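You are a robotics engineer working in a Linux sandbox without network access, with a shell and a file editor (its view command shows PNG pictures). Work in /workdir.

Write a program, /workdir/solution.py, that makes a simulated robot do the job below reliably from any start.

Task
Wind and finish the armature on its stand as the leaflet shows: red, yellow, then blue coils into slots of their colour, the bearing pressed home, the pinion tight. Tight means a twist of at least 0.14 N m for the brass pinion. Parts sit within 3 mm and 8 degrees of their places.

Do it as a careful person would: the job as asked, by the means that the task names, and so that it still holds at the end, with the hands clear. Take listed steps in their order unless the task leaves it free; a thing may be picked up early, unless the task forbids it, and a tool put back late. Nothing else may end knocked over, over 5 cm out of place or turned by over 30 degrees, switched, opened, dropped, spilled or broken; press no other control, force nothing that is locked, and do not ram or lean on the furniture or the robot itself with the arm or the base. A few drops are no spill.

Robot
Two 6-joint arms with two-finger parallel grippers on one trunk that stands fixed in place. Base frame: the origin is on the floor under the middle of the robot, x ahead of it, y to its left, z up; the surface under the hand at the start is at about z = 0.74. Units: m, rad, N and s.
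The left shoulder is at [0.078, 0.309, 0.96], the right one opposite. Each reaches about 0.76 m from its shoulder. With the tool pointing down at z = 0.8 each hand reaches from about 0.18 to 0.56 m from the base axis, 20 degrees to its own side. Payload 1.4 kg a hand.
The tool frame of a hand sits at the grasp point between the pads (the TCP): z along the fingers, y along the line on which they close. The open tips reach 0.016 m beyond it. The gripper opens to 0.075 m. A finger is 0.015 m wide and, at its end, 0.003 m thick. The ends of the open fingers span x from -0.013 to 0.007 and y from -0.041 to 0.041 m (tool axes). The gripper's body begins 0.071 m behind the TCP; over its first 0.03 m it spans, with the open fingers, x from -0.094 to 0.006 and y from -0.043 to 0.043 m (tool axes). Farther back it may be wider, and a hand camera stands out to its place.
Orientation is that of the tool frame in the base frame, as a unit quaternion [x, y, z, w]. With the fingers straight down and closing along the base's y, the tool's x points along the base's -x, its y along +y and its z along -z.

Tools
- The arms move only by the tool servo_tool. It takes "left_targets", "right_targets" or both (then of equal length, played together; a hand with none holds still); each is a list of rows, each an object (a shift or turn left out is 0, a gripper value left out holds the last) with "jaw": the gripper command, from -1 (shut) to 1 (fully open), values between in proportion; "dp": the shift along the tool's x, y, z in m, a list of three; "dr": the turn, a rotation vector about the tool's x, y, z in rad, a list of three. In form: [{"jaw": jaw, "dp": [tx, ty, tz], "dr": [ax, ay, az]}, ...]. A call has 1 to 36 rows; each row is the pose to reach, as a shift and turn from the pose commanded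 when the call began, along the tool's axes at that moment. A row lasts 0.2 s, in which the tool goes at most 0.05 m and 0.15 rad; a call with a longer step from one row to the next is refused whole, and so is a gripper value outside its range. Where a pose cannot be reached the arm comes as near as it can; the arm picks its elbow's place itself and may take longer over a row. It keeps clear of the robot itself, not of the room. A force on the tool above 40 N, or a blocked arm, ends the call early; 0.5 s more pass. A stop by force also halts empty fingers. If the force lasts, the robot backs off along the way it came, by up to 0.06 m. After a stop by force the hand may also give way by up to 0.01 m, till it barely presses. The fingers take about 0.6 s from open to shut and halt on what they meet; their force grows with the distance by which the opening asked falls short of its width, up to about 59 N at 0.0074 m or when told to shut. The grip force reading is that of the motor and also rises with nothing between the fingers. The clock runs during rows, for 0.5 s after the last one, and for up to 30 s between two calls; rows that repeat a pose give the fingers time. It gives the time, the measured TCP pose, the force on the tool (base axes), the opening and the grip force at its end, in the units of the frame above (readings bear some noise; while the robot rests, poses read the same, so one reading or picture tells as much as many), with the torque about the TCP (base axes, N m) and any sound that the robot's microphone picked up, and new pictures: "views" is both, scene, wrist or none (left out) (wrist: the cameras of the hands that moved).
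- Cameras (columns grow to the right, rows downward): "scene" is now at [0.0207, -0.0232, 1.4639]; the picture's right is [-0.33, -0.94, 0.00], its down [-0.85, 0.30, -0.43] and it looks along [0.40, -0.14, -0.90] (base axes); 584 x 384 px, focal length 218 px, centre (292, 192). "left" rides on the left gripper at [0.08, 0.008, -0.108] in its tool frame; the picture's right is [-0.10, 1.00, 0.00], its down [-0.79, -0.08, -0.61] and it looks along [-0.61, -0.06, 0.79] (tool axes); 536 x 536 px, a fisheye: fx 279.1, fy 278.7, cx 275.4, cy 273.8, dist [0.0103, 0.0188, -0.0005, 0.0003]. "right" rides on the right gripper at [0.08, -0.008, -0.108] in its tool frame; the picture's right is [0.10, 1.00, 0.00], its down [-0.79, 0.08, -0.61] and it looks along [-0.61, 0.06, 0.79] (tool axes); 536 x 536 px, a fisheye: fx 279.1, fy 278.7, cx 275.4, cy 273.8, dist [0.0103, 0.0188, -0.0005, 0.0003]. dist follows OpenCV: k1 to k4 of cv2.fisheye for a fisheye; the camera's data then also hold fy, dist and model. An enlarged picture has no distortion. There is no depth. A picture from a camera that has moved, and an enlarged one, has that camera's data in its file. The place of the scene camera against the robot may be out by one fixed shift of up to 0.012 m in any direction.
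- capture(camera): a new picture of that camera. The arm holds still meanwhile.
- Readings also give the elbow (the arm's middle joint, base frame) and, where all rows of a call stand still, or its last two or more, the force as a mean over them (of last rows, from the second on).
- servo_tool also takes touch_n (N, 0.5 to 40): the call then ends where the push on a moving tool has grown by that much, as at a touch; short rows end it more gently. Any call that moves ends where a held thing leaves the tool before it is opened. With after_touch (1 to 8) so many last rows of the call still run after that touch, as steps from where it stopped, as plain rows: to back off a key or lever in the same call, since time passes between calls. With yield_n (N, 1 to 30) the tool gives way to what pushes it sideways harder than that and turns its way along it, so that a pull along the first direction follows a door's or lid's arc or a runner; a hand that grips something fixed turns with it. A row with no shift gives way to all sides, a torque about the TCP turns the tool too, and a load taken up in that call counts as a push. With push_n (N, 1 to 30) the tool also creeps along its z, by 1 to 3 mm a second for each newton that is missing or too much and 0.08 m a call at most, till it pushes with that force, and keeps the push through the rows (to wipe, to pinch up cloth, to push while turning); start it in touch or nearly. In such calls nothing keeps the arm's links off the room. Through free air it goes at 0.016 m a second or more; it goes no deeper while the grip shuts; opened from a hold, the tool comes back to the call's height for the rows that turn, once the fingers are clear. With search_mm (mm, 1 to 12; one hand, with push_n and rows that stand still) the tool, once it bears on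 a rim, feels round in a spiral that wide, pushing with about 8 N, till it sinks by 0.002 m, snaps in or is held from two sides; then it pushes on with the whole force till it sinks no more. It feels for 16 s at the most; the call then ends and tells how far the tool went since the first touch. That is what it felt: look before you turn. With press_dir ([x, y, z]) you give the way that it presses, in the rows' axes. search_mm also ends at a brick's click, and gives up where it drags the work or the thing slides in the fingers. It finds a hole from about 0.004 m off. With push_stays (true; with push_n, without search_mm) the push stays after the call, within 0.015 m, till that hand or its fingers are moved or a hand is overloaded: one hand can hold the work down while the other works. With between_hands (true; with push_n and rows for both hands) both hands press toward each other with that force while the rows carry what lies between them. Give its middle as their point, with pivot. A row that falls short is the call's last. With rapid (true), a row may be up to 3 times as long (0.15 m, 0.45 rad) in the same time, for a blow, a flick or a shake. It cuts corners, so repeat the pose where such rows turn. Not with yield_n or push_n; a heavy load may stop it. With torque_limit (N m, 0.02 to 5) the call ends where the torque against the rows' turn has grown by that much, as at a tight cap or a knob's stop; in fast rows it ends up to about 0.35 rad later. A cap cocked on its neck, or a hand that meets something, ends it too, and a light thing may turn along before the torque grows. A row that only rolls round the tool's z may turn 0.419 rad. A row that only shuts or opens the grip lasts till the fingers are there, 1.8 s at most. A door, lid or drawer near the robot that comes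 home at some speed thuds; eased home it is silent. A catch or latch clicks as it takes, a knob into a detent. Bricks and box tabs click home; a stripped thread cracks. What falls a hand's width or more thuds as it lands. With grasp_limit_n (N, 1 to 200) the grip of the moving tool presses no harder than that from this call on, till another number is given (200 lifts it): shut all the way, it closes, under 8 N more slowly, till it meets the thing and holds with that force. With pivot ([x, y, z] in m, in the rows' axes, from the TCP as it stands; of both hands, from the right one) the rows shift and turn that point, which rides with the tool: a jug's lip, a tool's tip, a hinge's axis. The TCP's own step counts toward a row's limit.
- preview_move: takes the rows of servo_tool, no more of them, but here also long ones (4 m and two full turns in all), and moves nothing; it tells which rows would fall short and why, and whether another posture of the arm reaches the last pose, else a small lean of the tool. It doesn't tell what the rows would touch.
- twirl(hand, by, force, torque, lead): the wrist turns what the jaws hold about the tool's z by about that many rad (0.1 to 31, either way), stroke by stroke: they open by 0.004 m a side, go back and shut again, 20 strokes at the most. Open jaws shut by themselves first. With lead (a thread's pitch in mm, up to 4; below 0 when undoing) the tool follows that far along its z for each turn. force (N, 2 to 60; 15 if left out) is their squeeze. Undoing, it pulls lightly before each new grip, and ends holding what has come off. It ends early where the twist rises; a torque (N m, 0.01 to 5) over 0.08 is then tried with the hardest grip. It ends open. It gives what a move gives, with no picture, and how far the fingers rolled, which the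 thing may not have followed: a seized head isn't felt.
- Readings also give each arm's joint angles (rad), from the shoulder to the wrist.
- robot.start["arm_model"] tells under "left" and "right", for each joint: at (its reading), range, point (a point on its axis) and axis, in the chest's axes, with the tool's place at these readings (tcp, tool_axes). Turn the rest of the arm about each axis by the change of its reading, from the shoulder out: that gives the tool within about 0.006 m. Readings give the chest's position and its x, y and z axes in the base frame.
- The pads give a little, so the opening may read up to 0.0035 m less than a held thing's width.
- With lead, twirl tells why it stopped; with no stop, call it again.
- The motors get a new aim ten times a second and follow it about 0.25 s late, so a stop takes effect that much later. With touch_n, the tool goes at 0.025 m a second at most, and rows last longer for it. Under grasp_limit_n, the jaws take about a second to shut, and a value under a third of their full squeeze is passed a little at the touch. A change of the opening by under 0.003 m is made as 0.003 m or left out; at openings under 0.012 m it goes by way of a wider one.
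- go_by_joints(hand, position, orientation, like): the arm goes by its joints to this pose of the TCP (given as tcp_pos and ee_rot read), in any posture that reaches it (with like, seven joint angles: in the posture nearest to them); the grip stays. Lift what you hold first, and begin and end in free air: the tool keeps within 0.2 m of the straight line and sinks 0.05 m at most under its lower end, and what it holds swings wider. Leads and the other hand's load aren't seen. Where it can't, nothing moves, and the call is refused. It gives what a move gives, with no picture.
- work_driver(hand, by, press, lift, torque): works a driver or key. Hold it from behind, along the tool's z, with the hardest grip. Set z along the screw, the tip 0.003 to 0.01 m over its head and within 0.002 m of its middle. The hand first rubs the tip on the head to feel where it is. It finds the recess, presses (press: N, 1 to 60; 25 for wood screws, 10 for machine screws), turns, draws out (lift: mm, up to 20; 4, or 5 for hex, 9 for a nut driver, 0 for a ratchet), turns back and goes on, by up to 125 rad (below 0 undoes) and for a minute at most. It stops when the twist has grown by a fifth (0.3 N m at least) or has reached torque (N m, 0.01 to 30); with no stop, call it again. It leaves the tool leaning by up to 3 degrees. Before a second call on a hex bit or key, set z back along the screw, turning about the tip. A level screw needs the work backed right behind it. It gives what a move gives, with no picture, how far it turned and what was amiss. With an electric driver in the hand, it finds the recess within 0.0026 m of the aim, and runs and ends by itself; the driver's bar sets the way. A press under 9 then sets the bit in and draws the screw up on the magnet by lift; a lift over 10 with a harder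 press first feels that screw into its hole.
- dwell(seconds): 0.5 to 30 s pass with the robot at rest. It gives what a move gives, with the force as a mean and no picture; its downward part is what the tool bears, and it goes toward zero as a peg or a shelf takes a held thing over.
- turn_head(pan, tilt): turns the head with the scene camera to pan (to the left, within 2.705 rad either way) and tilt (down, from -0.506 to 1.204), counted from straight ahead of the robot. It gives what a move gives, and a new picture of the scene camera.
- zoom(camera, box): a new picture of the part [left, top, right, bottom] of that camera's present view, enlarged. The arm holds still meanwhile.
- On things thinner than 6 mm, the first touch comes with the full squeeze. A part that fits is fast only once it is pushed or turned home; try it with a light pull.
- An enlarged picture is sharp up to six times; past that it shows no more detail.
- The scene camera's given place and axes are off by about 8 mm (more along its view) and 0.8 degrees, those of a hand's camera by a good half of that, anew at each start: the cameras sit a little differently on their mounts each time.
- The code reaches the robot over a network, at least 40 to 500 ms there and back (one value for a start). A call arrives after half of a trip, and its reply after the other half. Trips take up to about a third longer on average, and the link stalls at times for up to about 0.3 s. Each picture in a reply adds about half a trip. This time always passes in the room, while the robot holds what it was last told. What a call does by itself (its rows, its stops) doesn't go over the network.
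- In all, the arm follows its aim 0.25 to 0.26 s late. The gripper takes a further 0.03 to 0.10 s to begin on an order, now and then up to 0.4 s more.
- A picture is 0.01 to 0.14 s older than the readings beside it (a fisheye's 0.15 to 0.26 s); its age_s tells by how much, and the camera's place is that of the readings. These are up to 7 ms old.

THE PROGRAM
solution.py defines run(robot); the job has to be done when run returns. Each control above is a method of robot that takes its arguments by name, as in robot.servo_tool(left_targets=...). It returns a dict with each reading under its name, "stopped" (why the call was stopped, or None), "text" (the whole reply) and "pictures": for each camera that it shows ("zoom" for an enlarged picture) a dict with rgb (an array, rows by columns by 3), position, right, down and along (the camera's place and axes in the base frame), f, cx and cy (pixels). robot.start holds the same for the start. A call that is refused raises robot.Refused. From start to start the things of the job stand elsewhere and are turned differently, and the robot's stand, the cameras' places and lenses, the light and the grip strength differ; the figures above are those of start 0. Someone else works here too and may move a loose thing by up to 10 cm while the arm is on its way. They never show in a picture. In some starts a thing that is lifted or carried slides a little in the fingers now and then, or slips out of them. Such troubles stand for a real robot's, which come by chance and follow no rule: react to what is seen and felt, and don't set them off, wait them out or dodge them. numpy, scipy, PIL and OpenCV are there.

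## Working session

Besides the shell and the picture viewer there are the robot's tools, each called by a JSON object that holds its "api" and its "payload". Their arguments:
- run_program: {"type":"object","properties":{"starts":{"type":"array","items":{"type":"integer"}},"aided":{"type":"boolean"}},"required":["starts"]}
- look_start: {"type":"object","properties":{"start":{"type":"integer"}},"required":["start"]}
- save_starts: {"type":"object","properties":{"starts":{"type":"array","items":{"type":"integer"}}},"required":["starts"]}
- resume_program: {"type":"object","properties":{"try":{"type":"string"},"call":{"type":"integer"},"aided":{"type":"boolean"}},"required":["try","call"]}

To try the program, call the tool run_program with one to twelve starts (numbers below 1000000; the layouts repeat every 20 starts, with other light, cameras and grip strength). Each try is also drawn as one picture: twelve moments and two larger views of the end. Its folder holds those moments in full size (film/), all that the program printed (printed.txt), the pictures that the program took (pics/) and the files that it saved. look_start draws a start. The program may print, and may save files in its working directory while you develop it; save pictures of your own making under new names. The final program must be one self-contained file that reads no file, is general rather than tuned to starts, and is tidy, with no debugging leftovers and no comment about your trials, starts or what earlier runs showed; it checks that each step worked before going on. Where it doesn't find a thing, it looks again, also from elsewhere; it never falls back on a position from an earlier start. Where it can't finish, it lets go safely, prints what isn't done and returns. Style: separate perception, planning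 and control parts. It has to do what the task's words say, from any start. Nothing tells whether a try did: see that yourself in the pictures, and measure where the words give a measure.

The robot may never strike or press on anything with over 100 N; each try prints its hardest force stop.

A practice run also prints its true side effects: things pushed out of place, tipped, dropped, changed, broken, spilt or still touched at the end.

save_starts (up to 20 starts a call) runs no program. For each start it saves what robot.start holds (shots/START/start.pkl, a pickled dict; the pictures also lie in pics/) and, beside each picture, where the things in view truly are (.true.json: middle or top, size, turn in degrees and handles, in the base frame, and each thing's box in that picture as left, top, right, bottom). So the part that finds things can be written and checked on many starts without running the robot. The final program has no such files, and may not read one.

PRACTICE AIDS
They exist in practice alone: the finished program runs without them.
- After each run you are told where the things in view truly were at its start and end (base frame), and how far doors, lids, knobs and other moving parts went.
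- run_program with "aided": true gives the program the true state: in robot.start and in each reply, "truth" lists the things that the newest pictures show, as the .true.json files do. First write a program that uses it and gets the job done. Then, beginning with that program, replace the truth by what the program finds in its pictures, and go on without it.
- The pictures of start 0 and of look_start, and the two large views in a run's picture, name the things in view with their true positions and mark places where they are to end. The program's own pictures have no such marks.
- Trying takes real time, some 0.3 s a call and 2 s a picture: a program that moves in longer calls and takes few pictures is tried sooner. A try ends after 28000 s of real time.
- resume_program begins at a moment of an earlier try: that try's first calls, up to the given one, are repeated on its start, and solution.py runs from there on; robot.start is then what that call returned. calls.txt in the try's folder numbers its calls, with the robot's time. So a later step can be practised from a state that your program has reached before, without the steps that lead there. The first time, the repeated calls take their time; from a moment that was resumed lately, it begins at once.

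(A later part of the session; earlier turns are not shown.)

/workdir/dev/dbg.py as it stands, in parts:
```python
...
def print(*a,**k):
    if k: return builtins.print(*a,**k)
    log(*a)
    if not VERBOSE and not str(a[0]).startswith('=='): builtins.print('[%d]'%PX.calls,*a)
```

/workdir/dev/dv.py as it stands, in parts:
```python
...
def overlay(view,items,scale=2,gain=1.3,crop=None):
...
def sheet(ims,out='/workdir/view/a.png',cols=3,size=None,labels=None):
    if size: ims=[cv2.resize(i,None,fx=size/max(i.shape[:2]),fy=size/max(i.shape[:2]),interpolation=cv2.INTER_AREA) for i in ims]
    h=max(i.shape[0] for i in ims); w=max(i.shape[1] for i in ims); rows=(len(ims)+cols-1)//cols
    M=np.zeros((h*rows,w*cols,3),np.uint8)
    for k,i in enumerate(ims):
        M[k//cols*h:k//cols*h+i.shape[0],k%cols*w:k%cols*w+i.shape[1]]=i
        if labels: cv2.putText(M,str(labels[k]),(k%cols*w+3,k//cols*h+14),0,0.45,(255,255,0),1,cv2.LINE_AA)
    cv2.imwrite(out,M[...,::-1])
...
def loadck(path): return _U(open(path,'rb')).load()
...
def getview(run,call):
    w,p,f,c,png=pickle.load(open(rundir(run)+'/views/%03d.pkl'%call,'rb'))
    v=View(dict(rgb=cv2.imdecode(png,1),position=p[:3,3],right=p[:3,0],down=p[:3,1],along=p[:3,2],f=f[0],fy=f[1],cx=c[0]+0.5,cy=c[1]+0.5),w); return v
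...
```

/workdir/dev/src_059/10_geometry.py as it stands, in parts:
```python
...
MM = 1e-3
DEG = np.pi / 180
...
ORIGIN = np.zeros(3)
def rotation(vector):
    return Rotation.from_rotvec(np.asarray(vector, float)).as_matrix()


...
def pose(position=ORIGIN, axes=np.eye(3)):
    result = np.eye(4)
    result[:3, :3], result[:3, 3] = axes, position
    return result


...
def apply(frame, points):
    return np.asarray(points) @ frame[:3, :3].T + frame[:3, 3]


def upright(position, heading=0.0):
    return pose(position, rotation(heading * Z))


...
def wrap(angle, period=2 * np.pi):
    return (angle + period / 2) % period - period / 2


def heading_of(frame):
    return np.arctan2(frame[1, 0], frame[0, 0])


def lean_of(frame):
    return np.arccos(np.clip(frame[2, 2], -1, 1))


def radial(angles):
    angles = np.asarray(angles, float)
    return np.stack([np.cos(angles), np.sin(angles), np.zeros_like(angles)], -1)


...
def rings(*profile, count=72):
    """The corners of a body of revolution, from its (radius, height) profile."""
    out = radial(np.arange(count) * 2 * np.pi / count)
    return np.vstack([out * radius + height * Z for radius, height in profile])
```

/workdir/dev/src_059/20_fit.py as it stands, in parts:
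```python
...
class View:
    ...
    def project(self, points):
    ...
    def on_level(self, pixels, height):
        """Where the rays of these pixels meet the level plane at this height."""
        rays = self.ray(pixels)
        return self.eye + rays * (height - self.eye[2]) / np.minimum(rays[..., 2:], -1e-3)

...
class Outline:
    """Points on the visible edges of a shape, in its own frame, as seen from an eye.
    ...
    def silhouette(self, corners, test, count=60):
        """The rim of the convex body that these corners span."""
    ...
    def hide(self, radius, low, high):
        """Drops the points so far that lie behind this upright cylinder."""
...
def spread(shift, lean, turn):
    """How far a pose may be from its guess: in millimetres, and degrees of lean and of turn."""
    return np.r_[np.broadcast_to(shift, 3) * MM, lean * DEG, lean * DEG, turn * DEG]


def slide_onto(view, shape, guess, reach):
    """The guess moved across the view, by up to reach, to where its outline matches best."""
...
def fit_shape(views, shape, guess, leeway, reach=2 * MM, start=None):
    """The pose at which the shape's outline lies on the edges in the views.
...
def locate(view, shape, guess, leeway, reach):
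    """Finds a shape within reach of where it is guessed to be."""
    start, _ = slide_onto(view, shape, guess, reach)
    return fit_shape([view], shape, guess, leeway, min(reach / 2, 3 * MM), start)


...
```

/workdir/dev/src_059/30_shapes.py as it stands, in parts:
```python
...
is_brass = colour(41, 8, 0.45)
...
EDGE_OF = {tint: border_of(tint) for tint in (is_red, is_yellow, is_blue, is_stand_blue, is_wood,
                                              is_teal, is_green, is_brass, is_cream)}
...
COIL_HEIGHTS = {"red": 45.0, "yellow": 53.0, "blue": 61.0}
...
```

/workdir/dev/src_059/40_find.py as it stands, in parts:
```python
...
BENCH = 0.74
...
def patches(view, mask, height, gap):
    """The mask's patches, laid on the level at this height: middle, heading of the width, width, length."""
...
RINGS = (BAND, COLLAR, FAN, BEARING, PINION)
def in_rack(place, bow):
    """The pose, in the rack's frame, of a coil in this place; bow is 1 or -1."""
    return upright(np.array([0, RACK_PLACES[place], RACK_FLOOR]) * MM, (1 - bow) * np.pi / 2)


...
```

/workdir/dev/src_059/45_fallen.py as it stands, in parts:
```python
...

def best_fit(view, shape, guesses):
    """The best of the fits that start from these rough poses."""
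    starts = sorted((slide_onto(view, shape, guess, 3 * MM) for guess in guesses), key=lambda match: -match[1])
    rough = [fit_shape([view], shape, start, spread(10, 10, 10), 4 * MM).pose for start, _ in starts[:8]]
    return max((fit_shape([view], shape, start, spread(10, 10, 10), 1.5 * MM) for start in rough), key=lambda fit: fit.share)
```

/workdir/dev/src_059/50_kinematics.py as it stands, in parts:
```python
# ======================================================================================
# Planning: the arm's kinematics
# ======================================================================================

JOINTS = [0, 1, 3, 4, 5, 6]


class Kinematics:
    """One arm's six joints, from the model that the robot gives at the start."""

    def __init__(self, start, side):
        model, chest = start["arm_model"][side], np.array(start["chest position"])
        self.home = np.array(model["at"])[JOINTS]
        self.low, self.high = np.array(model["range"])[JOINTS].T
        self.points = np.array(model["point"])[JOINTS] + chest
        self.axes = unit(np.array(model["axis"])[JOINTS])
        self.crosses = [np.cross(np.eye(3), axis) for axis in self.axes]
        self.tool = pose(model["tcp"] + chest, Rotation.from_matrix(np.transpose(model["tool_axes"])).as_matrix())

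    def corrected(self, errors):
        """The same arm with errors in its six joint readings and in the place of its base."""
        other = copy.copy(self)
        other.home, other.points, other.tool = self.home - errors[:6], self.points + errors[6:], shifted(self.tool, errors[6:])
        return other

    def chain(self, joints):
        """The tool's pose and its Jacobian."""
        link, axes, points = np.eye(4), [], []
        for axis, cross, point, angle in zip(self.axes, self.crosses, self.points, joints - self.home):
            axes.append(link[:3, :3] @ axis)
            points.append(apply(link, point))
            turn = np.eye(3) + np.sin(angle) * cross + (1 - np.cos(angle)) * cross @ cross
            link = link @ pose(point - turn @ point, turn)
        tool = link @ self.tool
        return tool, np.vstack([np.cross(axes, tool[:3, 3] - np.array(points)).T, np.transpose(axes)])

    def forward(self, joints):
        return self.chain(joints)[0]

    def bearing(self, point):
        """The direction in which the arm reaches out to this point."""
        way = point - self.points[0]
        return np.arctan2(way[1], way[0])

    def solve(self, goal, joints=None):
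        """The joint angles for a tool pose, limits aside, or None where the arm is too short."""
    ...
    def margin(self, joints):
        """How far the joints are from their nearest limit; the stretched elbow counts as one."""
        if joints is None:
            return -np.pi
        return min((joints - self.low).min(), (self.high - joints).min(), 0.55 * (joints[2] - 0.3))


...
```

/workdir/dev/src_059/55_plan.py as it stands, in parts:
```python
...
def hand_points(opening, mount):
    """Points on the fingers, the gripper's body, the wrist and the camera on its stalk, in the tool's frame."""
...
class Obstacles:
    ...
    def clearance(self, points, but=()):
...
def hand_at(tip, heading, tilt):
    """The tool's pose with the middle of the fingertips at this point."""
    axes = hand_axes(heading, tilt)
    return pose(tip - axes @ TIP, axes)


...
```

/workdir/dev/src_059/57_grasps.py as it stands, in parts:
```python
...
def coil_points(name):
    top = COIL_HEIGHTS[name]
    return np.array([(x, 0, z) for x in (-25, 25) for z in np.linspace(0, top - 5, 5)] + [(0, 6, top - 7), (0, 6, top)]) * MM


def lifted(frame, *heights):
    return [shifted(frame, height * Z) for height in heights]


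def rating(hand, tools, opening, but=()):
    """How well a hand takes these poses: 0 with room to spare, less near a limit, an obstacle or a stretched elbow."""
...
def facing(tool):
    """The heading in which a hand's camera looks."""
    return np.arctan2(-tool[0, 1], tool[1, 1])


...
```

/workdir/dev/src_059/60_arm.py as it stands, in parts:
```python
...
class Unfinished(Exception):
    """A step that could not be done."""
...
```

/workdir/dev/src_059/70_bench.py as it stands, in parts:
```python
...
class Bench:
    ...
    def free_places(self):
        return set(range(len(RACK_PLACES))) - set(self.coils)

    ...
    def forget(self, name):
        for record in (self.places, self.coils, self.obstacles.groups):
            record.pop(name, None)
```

View /workdir/view/a.png

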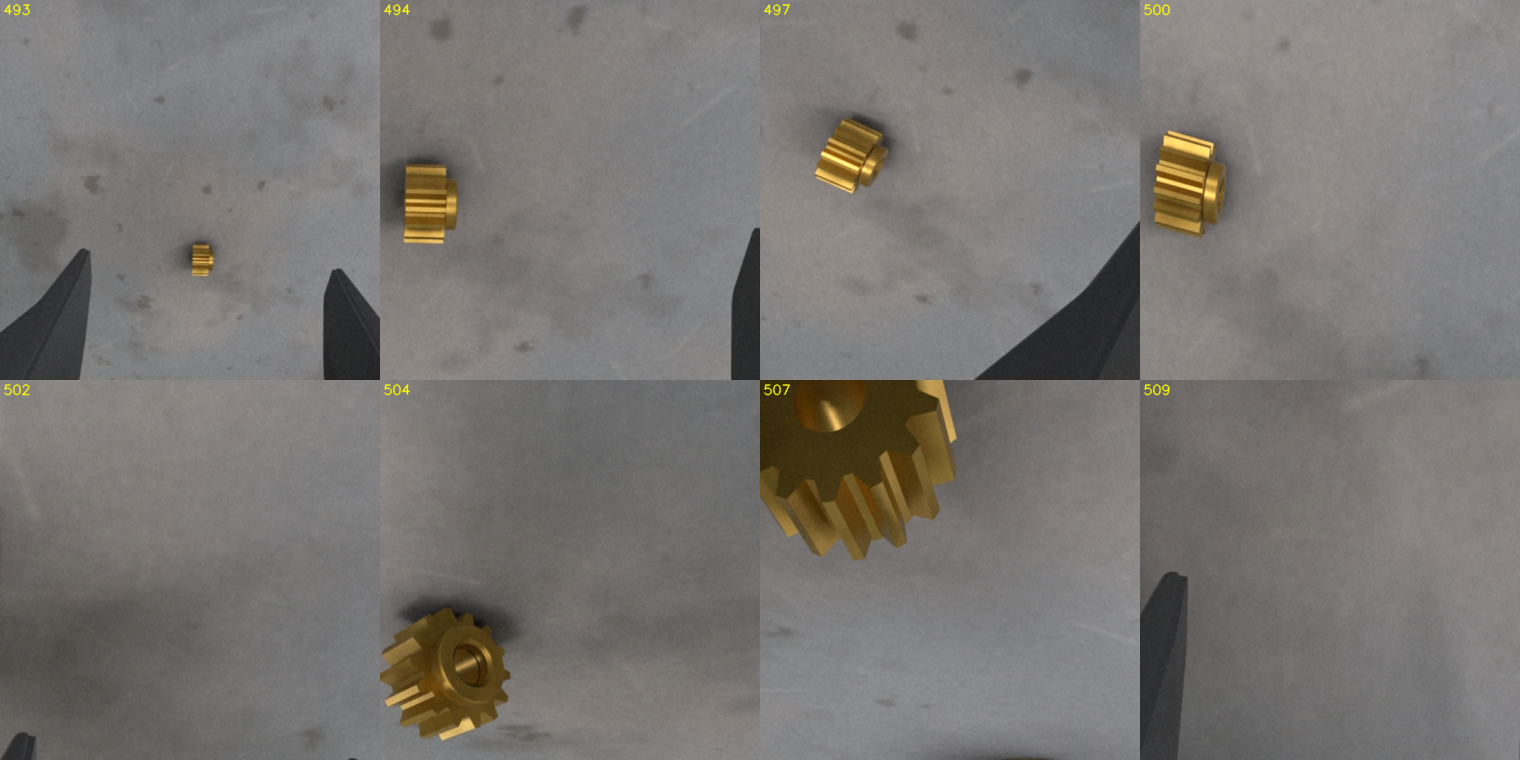

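```bash
cd /workdir && cat > dev/t.py <<'E'
exec(open('/workdir/dev/dv.py').read())
import time
_,job=loadck('/workdir/runs/056_start63/ck_mount_core.pkl')
t=time.time();n=0
for hand in job.hands:
  for tilt in (-38,-26,50):
    print(hand.side,tilt,'(best margin deg / turn from bearing)')
    for x in (0.26,0.30,0.34,0.38,0.42,0.48,0.55):
        row=[]
        for y in (-0.45,-0.35,-0.25,-0.1,0.0,0.1,0.2,0.3,0.4):
            p=np.array([x,y,BENCH]); b=hand.kinematics.bearing(p); best=(-99,0)
            for turn in range(-120,121,10):
                js=[hand.kinematics.solve(hand_at(p+h*Z,b+turn*DEG,tilt*DEG)) for h in (0,0.05)]; n+=2
                m=min(hand.kinematics.margin(j) for j in js)
                if m>0 and min(j[2] for j in js)<0.75: m=min(m,0.01)
                best=max(best,(round(m/DEG),turn))
            row.append('%3d/%4d'%best if best[0]>0 else '   -    ')
        print('  x %.2f'%x,' '.join(row))
print((time.time()-t)/n)
E
python3 dev/t.py
```

```text
left -38 (best margin deg / turn from bearing)
  x 0.26    -        -       1/ 120  30/ 100  43/ 100  49/ 100  44/ 100  44/  90  44/ 100
  x 0.30    -        -        -      27/ 110  40/ 100  47/ 100  50/ 100  48/ 100  50/ 100
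  x 0.34    -        -        -      26/ 110  37/ 100  44/ 100  48/ 100  49/ 100  48/ 100
  x 0.38    -        -        -      22/ 110  31/ 100  41/ 100  45/ 100  46/ 100  45/ 100
  x 0.42    -        -        -      11/ 120  27/ 110  36/ 100  41/ 100  42/ 100  41/ 100
  x 0.48    -        -        -       1/ 120  20/ 110  27/ 110  31/ 100  34/ 100  32/ 100
  x 0.55    -        -        -        -       1/ 120  14/ 110  24/ 110  26/ 110  24/ 110
left -26 (best margin deg / turn from bearing)
  x 0.26    -        -        -      32/ 100  39/ 100  45/  90  45/  90  45/  80  44/  90
  x 0.30    -        -        -      27/ 100  38/ 100  42/ 100  47/  90  48/  90  47/  90
  x 0.34    -        -        -      23/ 110  37/ 100  40/ 100  43/ 100  45/  90  44/  90
  x 0.38    -        -        -      21/ 110  32/ 100  38/ 100  40/ 100  41/ 100  40/ 100
  x 0.42    -        -        -      10/ 120  25/ 100  37/ 100  38/ 100  39/ 100  38/ 100
  x 0.48    -        -        -        -      19/ 110  25/ 100  33/ 100  35/ 100  33/ 100
  x 0.55    -        -        -        -        -      10/ 120  22/ 110  23/ 110  22/ 110
left 50 (best margin deg / turn from bearing)
  x 0.26    -       1/  10  39/   0  54/  40  44/  50  35/  60  25/  60  21/  60  24/  60
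  x 0.30    -        -      35/  10  55/  20  47/  50  42/  60  31/  60  28/  60  31/  60
  x 0.34    -        -      31/   0  55/   0  50/  40  42/  60  39/  60  36/  60  39/  60
  x 0.38    -        -      26/   0  51/   0  54/  40  47/  50  42/  60  42/  60  42/  60
  x 0.42    -        -      19/   0  46/  10  55/  20  51/  40  47/  50  45/  50  47/  50
  x 0.48    -        -        -      38/   0  49/  10  55/  20  54/  40  54/  40  54/  40
  x 0.55    -        -        -      25/   0  39/   0  47/   0  52/   0  53/  10  52/   0
right -38 (best margin deg / turn from bearing)
  x 0.26  48/ 100  45/  90  45/  90  50/ 100  46/ 100  33/ 100  20/ 110    -        -    
  x 0.30  50/ 100  47/ 100  47/ 100  49/ 100  43/ 100  29/ 110  12/ 120    -        -    
  x 0.34  48/ 100  50/ 100  50/ 100  47/ 100  39/ 100  28/ 110  11/ 120    -        -    
  x 0.38  45/ 100  48/ 100  48/ 100  44/ 100  34/ 100  26/ 110   1/ 120    -        -    
  x 0.42  41/ 100  44/ 100  44/ 100  38/ 100  28/ 110  18/ 110    -        -        -    
  x 0.48  30/ 100  35/ 100  35/ 100  28/ 110  24/ 110  11/ 120    -        -        -    
  x 0.55  23/ 110  27/ 110  27/ 110  19/ 110  11/ 120    -        -        -        -    
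right -26 (best margin deg / turn from bearing)
  x 0.26  49/  90  45/  80  45/  80  47/  90  41/ 100  35/ 100  18/ 110    -        -    
  x 0.30  47/  90  48/  90  48/  90  45/  90  40/ 100  30/ 100  11/ 120    -        -    
  x 0.34  44/  90  47/  90  47/  90  42/ 100  38/ 100  24/ 110  10/ 120    -        -    
  x 0.38  41/ 100  43/  90  43/  90  40/ 100  35/ 100  24/ 110    -        -        -    
  x 0.42  39/ 100  40/ 100  40/ 100  38/ 100  28/ 100  16/ 110    -        -        -    
  x 0.48  31/ 100  36/ 100  37/ 100  28/ 100  23/ 110   1/ 120    -        -        -    
  x 0.55  21/ 110  24/ 110  24/ 110  17/ 110   1/ 120    -        -        -        -    
right 50 (best margin deg / turn from bearing)
  x 0.26  28/  60  21/  60  20/  60  32/  60  42/  60  54/  40  49/  10  31/  10    -    
  x 0.30  35/  60  27/  60  27/  60  39/  60  46/  50  55/  30  46/  10  27/  10    -    
  x 0.34  42/  60  35/  60  34/  60  42/  60  47/  50  55/  20  43/   0  22/  10    -    
  x 0.38  42/  60  42/  60  42/  60  46/  50  54/  40  53/   0  39/   0  15/   0    -    
  x 0.42  47/  50  44/  50  44/  50  48/  40  55/  30  48/  10  34/   0    -        -    
  x 0.48  54/  40  52/  40  52/  40  55/  30  51/  10  41/   0  24/   0    -        -    
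  x 0.55  51/   0  54/  10  54/  10  49/   0  41/   0  29/   0    -        -        -    
0.00398737665206667
```

```bash
cd /workdir && python3 - <<'E'
import re
p='src/45_fallen.py'; s=open(p).read()
s=s.replace('''def best_fit(view''','''def tumbled_pinion(eye):
    """The pinion's rims, seen from any side."""
    outline = Outline(eye)
    outline.silhouette(rings((7.9, 0), (7.9, 4.4)), any_edge, 30)
    outline.hide(12.7, 4.5, 17.5)
    outline.silhouette(rings((12.9, 4.4), (12.9, 17.56)), EDGE_OF[is_brass], 60)
    outline.hide(7.6, 0.2, 4.2)
    return outline


def fallen_pinions(view):
    """Groups of poses, one for each patch of brass: standing on either end, or lying in any direction."""
    attitudes = [(0, 0, 8.8), (0, 180, 8.8), *((heading, 90, 12.7) for heading in range(0, 360, 15))]
    for middle, _, width, length in patches(view, is_brass(view.hsv), BENCH, 2 * MM):
        if width > 12 * MM and length < 50 * MM:
            yield [upright(view.on_level(view.project(np.r_[middle, BENCH]), BENCH + level * MM), heading * DEG)
                   @ pose(ORIGIN, rotation(lean * DEG * X)) @ pose(-8.8 * MM * Z) for heading, lean, level in attitudes]


def best_fit(view''')
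open(p,'w').write(s)
E
cat > dev/t.py <<'E'
exec(open('/workdir/dev/dv.py').read())
ims=[]
for c in [493,494,497,500,504]:
    v=getview('060_start50',c)
    for g in fallen_pinions(v):
        sc=np.array([slide_onto(v,tumbled_pinion,x,3*MM)[1] for x in g]); print(c,sc.round(2))
        print('   ',np.array([locate(v,tumbled_pinion,x,spread(10,2,2),3*MM).share for x in g]).round(2))
        f=best_fit(v,tumbled_pinion,g); print('   best %.2f'%f.share,apply(f.pose,8.8*MM*Z),f.pose[:3,2],f.pose[:3,0])
        ims.append(overlay(v,[(tumbled_pinion,f.pose)],3,1.2,30))
sheet(ims,cols=5,size=300)
E
python3 dev/t.py
```

```text
493 [0.33 0.49 0.51 0.55 0.53 0.55 0.55 0.5  0.5  0.56 0.56 0.55 0.64 0.57 0.54 0.44 0.43 0.39 0.41 0.45 0.51 0.48 0.47 0.48 0.59 0.67]
    [0.43 0.49 0.36 0.45 0.43 0.36 0.53 0.48 0.48 0.49 0.38 0.43 0.64 0.67 0.33 0.41 0.36 0.42 0.54 0.6  0.5  0.39 0.38 0.36 0.77 0.78]
   best 0.78 [ 0.444 -0.457  0.748] [-0.388 -0.921  0.018] [ 0.922 -0.388 -0.002]
494 [0.15 0.34 0.32 0.37 0.37 0.41 0.42 0.42 0.38 0.37 0.36 0.31 0.44 0.39 0.28 0.24 0.23 0.26 0.32 0.32 0.29 0.28 0.26 0.26 0.36 0.48]
    [0.3  0.26 0.18 0.26 0.26 0.29 0.38 0.29 0.26 0.18 0.23 0.22 0.33 0.28 0.21 0.12 0.15 0.23 0.27 0.36 0.27 0.18 0.25 0.2  0.45 0.64]
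   best 0.63 [ 0.439 -0.455  0.755] [-0.384 -0.923  0.022] [ 0.917 -0.384 -0.105]
497 [0.31 0.42 0.38 0.42 0.38 0.4  0.45 0.4  0.38 0.38 0.36 0.39 0.35 0.45 0.26 0.23 0.19 0.22 0.29 0.32 0.3  0.31 0.27 0.29 0.61 0.5 ]
    [0.32 0.43 0.25 0.3  0.26 0.34 0.42 0.37 0.3  0.29 0.2  0.29 0.35 0.5  0.18 0.17 0.2  0.22 0.38 0.35 0.25 0.18 0.19 0.2  0.74 0.63]
   best 0.76 [ 0.443 -0.456  0.748] [-0.414 -0.909  0.051] [ 0.91  -0.413  0.03 ]
500 [0.3  0.33 0.35 0.39 0.43 0.4  0.39 0.39 0.37 0.34 0.29 0.25 0.36 0.31 0.24 0.22 0.2  0.24 0.3  0.32 0.23 0.24 0.28 0.35 0.48 0.44]
    [0.29 0.31 0.24 0.24 0.3  0.35 0.39 0.25 0.24 0.23 0.14 0.16 0.28 0.43 0.18 0.16 0.16 0.16 0.33 0.35 0.23 0.2  0.21 0.18 0.65 0.52]
   best 0.67 [ 0.44  -0.454  0.758] [-0.395 -0.915  0.08 ] [ 0.909 -0.402 -0.111]
```

View /workdir/view/a.png

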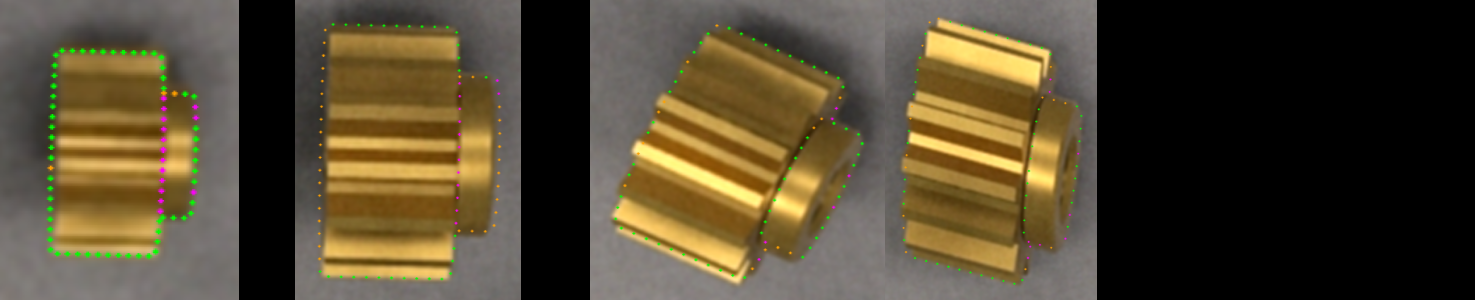

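```bash
cd /workdir && python3 - <<'E'
p='src/45_fallen.py'; s=open(p).read()
s=s.replace('''    outline.silhouette(rings((7.9, 0), (7.9, 4.4)), any_edge, 30)
    outline.hide(12.7, 4.5, 17.5)
    outline.silhouette(rings((12.9, 4.4), (12.9, 17.56)), EDGE_OF[is_brass], 60)
    outline.hide(7.6, 0.2, 4.2)
''','''    outline.silhouette(rings((7.2, 0), (7.7, 0.5), (7.7, 4.4)), any_edge, 30)
    outline.hide(12.7, 4.5, 17.5)
    outline.silhouette(rings((13.06, 4.41), (13.06, 17.56), count=14), EDGE_OF[is_brass], 60)
    outline.hide(7.4, 0.2, 4.2)
''')
open(p,'w').write(s)
E
cat > dev/t.py <<'E'
exec(open('/workdir/dev/dv.py').read())
ims=[]
for c in [493,494,497,500,504]:
    v=getview('060_start50',c)
    for g in list(fallen_pinions(v)) or [None]:
        f=best_fit(v,tumbled_pinion,g) if g else locate(v,tumbled_pinion,f.pose,spread(8,5,5),0.012); print('   best %.2f'%f.share,apply(f.pose,8.8*MM*Z),f.pose[:3,2],f.pose[:3,0])
        ims.append(overlay(v,[(tumbled_pinion,f.pose)],3,1.2,30))
sheet(ims,cols=5,size=300)
E
python3 dev/t.py
```

```text
   best 0.75 [ 0.444 -0.457  0.748] [-0.387 -0.922  0.015] [ 0.921 -0.386  0.046]
   best 0.64 [ 0.441 -0.456  0.751] [-0.38  -0.925  0.008] [ 0.915 -0.375  0.147]
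   best 0.73 [ 0.441 -0.455  0.751] [-0.424 -0.904  0.042] [ 0.904 -0.42   0.079]
   best 0.69 [ 0.441 -0.455  0.754] [-0.395 -0.917  0.061] [ 0.781 -0.369 -0.503]
   best 0.45 [ 0.443 -0.456  0.752] [-0.478 -0.872  0.107] [ 0.725 -0.461 -0.511]
```

View /workdir/view/a.png

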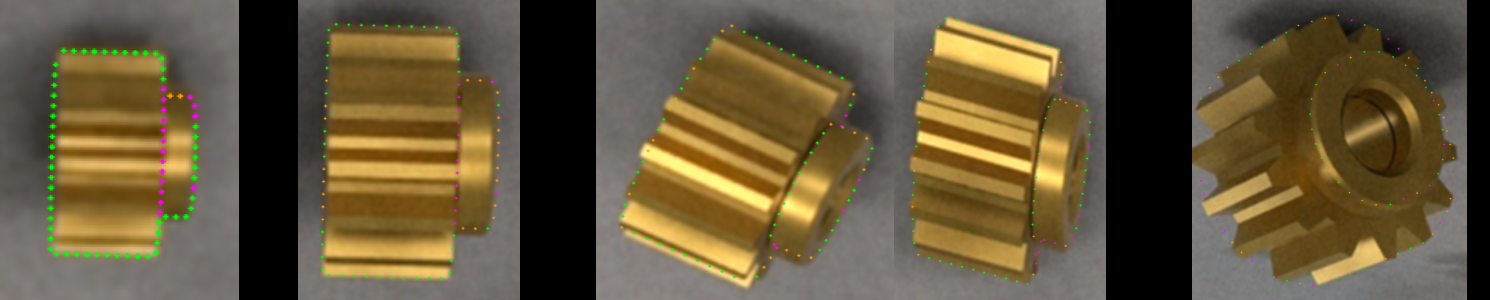

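```bash
cd /workdir && python3 - <<'E'
p='src/45_fallen.py'; s=open(p).read()
i=s.index('def best_fit')
s=s[:i]+'''Part = namedtuple("Part", "name shape guesses leeway middle width height spins")
FALLEN_PINION = Part("pinion", tumbled_pinion, fallen_pinions, spread(10, 4, 0.2), 8.8 * MM * Z, 25.6 * MM, 17.6 * MM, 6)
FALLEN_COILS = {name: Part(f"{name} coil", partial(coil_shape, name, 0), partial(fallen_coils, name), spread(10, 10, 10),
                           max(height - 28, 25) * MM * Z, 50.4 * MM, height * MM, 1) for name, height in COIL_HEIGHTS.items()}


def best_fit(view, part, guesses):
    """The best of the fits that start from these rough poses."""
    starts = sorted((slide_onto(view, part.shape, guess, 3 * MM) for guess in guesses), key=lambda match: -match[1])
    rough = [fit_shape([view], part.shape, start, part.leeway, 4 * MM).pose for start, _ in starts[:8]]
    return max((fit_shape([view], part.shape, start, part.leeway, 1.5 * MM) for start in rough), key=lambda fit: fit.share)


'''
open(p,'w').write(s)

open('src/58_righting.py','w').write('''# ======================================================================================
# Planning: how a fallen part is stood up again
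# ======================================================================================

def part_opening(part):
    return part.width + 15 * MM


def leaning(part, point, leans):
    """Poses with a part's middle at this point, in every heading, leant about its x by so many degrees."""
    return [upright(point, heading * DEG) @ pose(ORIGIN, rotation(lean * DEG * X)) @ pose(-part.middle)
            for heading in range(0, 360, 30) for lean in leans]


def low_rating(hand, tool, opening):
    """The rating of a pose in which the fingertips may touch what is under them, but nothing else may."""
    if tool[2, 2] > -0.55 or abs(tool[2, 1]) > 0.6:
        return -np.inf
    points = hand_points(opening, hand.mount)
    body = apply(tool, points[points[:, 2] < -0.05])
    room = min(hand.obstacles.clearance(body), body[:, 2].min() - BENCH)
    if room < 3 * MM:
        return -np.inf
    return rating(hand, lifted(tool, 0.008, 0.05), opening) - max(16 - room / MM, 0) - 30 * abs(tool[2, 1]) - 5 * (1 + tool[2, 2])


def plan_righting(hands, part, frame, goals, spot):
    """The next move toward one of the goals: straight there, or to lie at a spot in a better direction.

    Returns the hand, the part's pose as it is gripped, the grasp, and the goal's index or the pose to lie in.
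    """
    grasps = [hand_at(part.middle, side * np.pi / 2, tilt * DEG) for side in (1, -1) for tilt in range(-176, 180, 4)]
    starts = [frame @ upright(ORIGIN, spin * np.pi / part.spins) for spin in range(part.spins)]
    rests = leaning(part, spot + part.rest * Z, (90, -90))

    def ratings(frames, wanted):
        return np.array([[[low_rating(hand, frame @ grasp, part_opening(part)) if wanted[i, j] else -np.inf
                           for j, grasp in enumerate(grasps)] for i, hand in enumerate(hands)] for frame in frames])

    anything = np.ones((len(hands), len(grasps)), bool)
    picks, puts = ratings(starts, anything), ratings(goals, anything)
    scores = picks.max(0) + puts
    if scores.max() < -30:
        stops = ratings(rests, np.maximum(picks.max(0), puts.max(0)) > -40)
        onward = np.maximum((stops + puts.max(0)).max((1, 2), keepdims=True), -40)
        scores = np.vstack([scores, picks.max(0) + stops + onward - 5])
    if scores.max() < -90:
        raise Unfinished(f"no hand can pick up the fallen {part.name}")
    end, i, j = np.unravel_index(scores.argmax(), scores.shape)
    return hands[i], starts[picks[:, i, j].argmax()], grasps[j], int(end) if end < len(goals) else rests[end - len(goals)], scores.max()


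''')
s=open('src/45_fallen.py').read()
s=s.replace('middle width height spins"','middle width height rest spins"').replace('17.6 * MM, 6)','17.6 * MM, 13 * MM, 6)').replace('height * MM, 1)','height * MM, 4 * MM, 1)')
open('src/45_fallen.py','w').write(s)
E
tail -c 200 src/57_grasps.py | cat -A | tail -4; head -3 src/50_kinematics.py
cat > dev/t.py <<'E'
exec(open('/workdir/dev/dv.py').read())
import time
_,job=loadck('/workdir/runs/056_start63/ck_mount_core.pkl'); b=job.bench
rng=np.random.default_rng(1); spot=np.array([0.35,0.04,BENCH])
def desc(hand,tool): return '%s tilt %4.0f turn %4.0f'%(hand.side,np.degrees(np.arcsin(tool[:3,2]@radial(facing(tool)))),np.degrees(wrap(facing(tool)-hand.kinematics.bearing(tool[:3,3]))))
for k in range(6):
    if k<3:
        part=FALLEN_COILS['yellow']; b.forget(2); goals=[b.places['rack']@in_rack(p,w) for p in b.free_places() for w in (1,-1)]
        p=np.r_[rng.uniform(0.28,0.42),rng.uniform(0,0.3),BENCH+part.rest]
    else:
        part=FALLEN_PINION; goals=leaning(part,spot+part.middle,(-15,0,15)); p=np.r_[rng.uniform(0.35,0.62),rng.uniform(-0.5,-0.42),BENCH+part.rest]
        for r in RINGS: b.forget(r.name)
    frame=upright(p,rng.uniform(0,6.3))@pose(ORIGIN,rotation((90 if k<5 else 180)*DEG*X))@pose(-part.middle)
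    for _ in range(3):
        t=time.time()
        try: hand,st,g,end,sc=plan_righting(job.hands,part,frame,goals,spot)
        except Unfinished as e: print(e); break
        e=goals[end] if isinstance(end,int) else end
        print(part.name,p,'|',desc(hand,st@g),'->',desc(hand,e@g),'lean %.0f'%(lean_of(e)/DEG),'score %.1f  %.0fs'%(sc,time.time()-t),flush=True)
        if isinstance(end,int): break
        frame=end
E
python3 dev/t.py
```

```text
        raise Unfinished("no hand can turn the pinion")$
    return best[1:]$
$
$
# ======================================================================================
# Planning: the arm's kinematics
# ======================================================================================
yellow coil [0.352 0.285 0.744] | left tilt    2 turn  -34 -> left tilt    2 turn  -80 lean 90 score -28.2  3s
yellow coil [0.352 0.285 0.744] | left tilt  -38 turn  -79 -> left tilt   52 turn  -69 lean 0 score -23.2  2s
no hand can pick up the fallen yellow coil
yellow coil [0.396 0.123 0.744] | left tilt   14 turn  -45 -> left tilt   14 turn   10 lean 90 score -31.5  3s
yellow coil [0.396 0.123 0.744] | right tilt  -34 turn  101 -> right tilt   56 turn   47 lean 0 score -11.0  2s
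pinion [ 0.357 -0.44   0.753] | right tilt   42 turn  -52 -> right tilt  -33 turn  101 lean 15 score -2.1  17s
pinion [ 0.439 -0.437  0.753] | right tilt  -22 turn   38 -> right tilt   53 turn  -79 lean 15 score -24.5  17s
pinion [ 0.472 -0.489  0.753] | right tilt  -40 turn  109 -> right tilt   50 turn   44 lean 90 score -16.6  21s
pinion [ 0.472 -0.489  0.753] | left tilt   42 turn  -51 -> left tilt  -33 turn -109 lean 15 score -2.1  17s
```

```bash
cd /workdir && python3 - <<'E'
p='src/58_righting.py'; s=open(p).read()
s=s.replace("onward = np.maximum((stops + puts.max(0)).max((1, 2), keepdims=True), -40)","onward = (stops + puts.max(0)).max((1, 2), keepdims=True)")
open(p,'w').write(s)
E
cat > dev/t.py <<'E'
exec(open('/workdir/dev/dv.py').read())
import time
_,job=loadck('/workdir/runs/056_start63/ck_mount_core.pkl'); b=job.bench
rng=np.random.default_rng(1); spot=np.array([0.35,0.04,BENCH])
def desc(hand,tool): return '%s tilt %4.0f turn %4.0f'%(hand.side,np.degrees(np.arcsin(tool[:3,2]@radial(facing(tool)))),np.degrees(wrap(facing(tool)-hand.kinematics.bearing(tool[:3,3]))))
part=FALLEN_COILS['red']; b.forget(1); goals=[b.places['rack']@in_rack(p,w) for p in b.free_places() for w in (1,-1)]
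for k in range(24):
    p=np.r_[rng.uniform(0.25,0.62),rng.uniform(-0.05,0.35),BENCH+part.rest]
    frame=upright(p,rng.uniform(0,6.3))@pose(ORIGIN,rotation(90*DEG*X))@pose(-part.middle)
    if b.obstacles.clearance(apply(frame,coil_points('red')))<0: continue
    for _ in range(3):
        t=time.time()
        try: hand,st,g,end,sc=plan_righting(job.hands,part,frame,goals,spot)
        except Unfinished as e: print(e,p,round(heading_of(frame)/DEG),b.obstacles.clearance(apply(frame,coil_points('red')))); break
        e=goals[end] if isinstance(end,int) else end
        print(p if not _ else '     then          ','|',desc(hand,st@g),'->',desc(hand,e@g),'lean %.0f'%(lean_of(e)/DEG),'score %.1f  %.0fs'%(sc,time.time()-t),flush=True)
        if isinstance(end,int): break
        frame=end
E
python3 dev/t.py
```

```text
no hand can pick up the fallen red coil [0.439 0.33  0.744] 52 0.03016980488708095
no hand can pick up the fallen red coil [0.601 0.075 0.744] 153 0.02153760683689033
[0.556 0.114 0.744] | left tilt   38 turn  -52 -> left tilt   38 turn   10 lean 90 score -44.8  2s
     then           | right tilt  -34 turn  101 -> right tilt   56 turn   50 lean 0 score -21.5  1s
[0.26  0.251 0.744] | left tilt    6 turn  -63 -> left tilt    6 turn   10 lean 90 score -26.5  4s
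     then           | right tilt  -34 turn  101 -> right tilt   56 turn   50 lean 0 score -21.5  1s
no hand can pick up the fallen red coil [0.372 0.265 0.744] 109 0.04041659127180712
[0.325 0.055 0.744] | left tilt    6 turn   41 -> left tilt    6 turn   10 lean 90 score -26.5  4s
     then           | right tilt  -34 turn  101 -> right tilt   56 turn   50 lean 0 score -21.5  1s
[0.354 0.144 0.744] | right tilt   22 turn   30 -> right tilt   22 turn  -78 lean 90 score -27.2  4s
     then           | right tilt  -34 turn  101 -> right tilt   56 turn   50 lean 0 score -21.5  1s
no hand can pick up the fallen red coil [0.606 0.24  0.744] -165 0.05129634133863345
[0.352 0.014 0.744] | right tilt    6 turn   35 -> right tilt    6 turn  -77 lean 90 score -26.5  4s
     then           | right tilt  -34 turn  101 -> right tilt   56 turn   50 lean 0 score -21.5  1s
[0.265 0.161 0.744] | left tilt    6 turn  -72 -> left tilt    6 turn   10 lean 90 score -26.5  4s
     then           | right tilt  -34 turn  101 -> right tilt   56 turn   50 lean 0 score -21.5  1s
[0.273 0.207 0.744] | left tilt    6 turn   60 -> left tilt    6 turn   10 lean 90 score -26.5  4s
     then           | right tilt  -34 turn  101 -> right tilt   56 turn   50 lean 0 score -21.5  1s
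[0.305 0.278 0.744] | left tilt    6 turn  -18 -> left tilt    6 turn   10 lean 90 score -26.5  3s
     then           | right tilt  -34 turn  101 -> right tilt   56 turn   50 lean 0 score -21.5  1s
[0.541 0.027 0.744] | right tilt   34 turn  -13 -> right tilt   34 turn  -78 lean 90 score -29.0  2s
     then           | right tilt  -34 turn  101 -> right tilt   56 turn   50 lean 0 score -21.5  1s
[ 0.321 -0.017  0.744] | left tilt    6 turn   87 -> left tilt    6 turn   10 lean 90 score -26.5  5s
     then           | right tilt  -34 turn  101 -> right tilt   56 turn   50 lean 0 score -21.5  1s
no hand can pick up the fallen red coil [0.569 0.301 0.744] 170 0.03671340623893396
[0.33  0.206 0.744] | left tilt    6 turn   39 -> left tilt    6 turn   10 lean 90 score -26.5  3s
     then           | right tilt  -34 turn  101 -> right tilt   56 turn   50 lean 0 score -21.5  1s
no hand can pick up the fallen red coil [0.607 0.01  0.744] 174 0.0040440450154463
```

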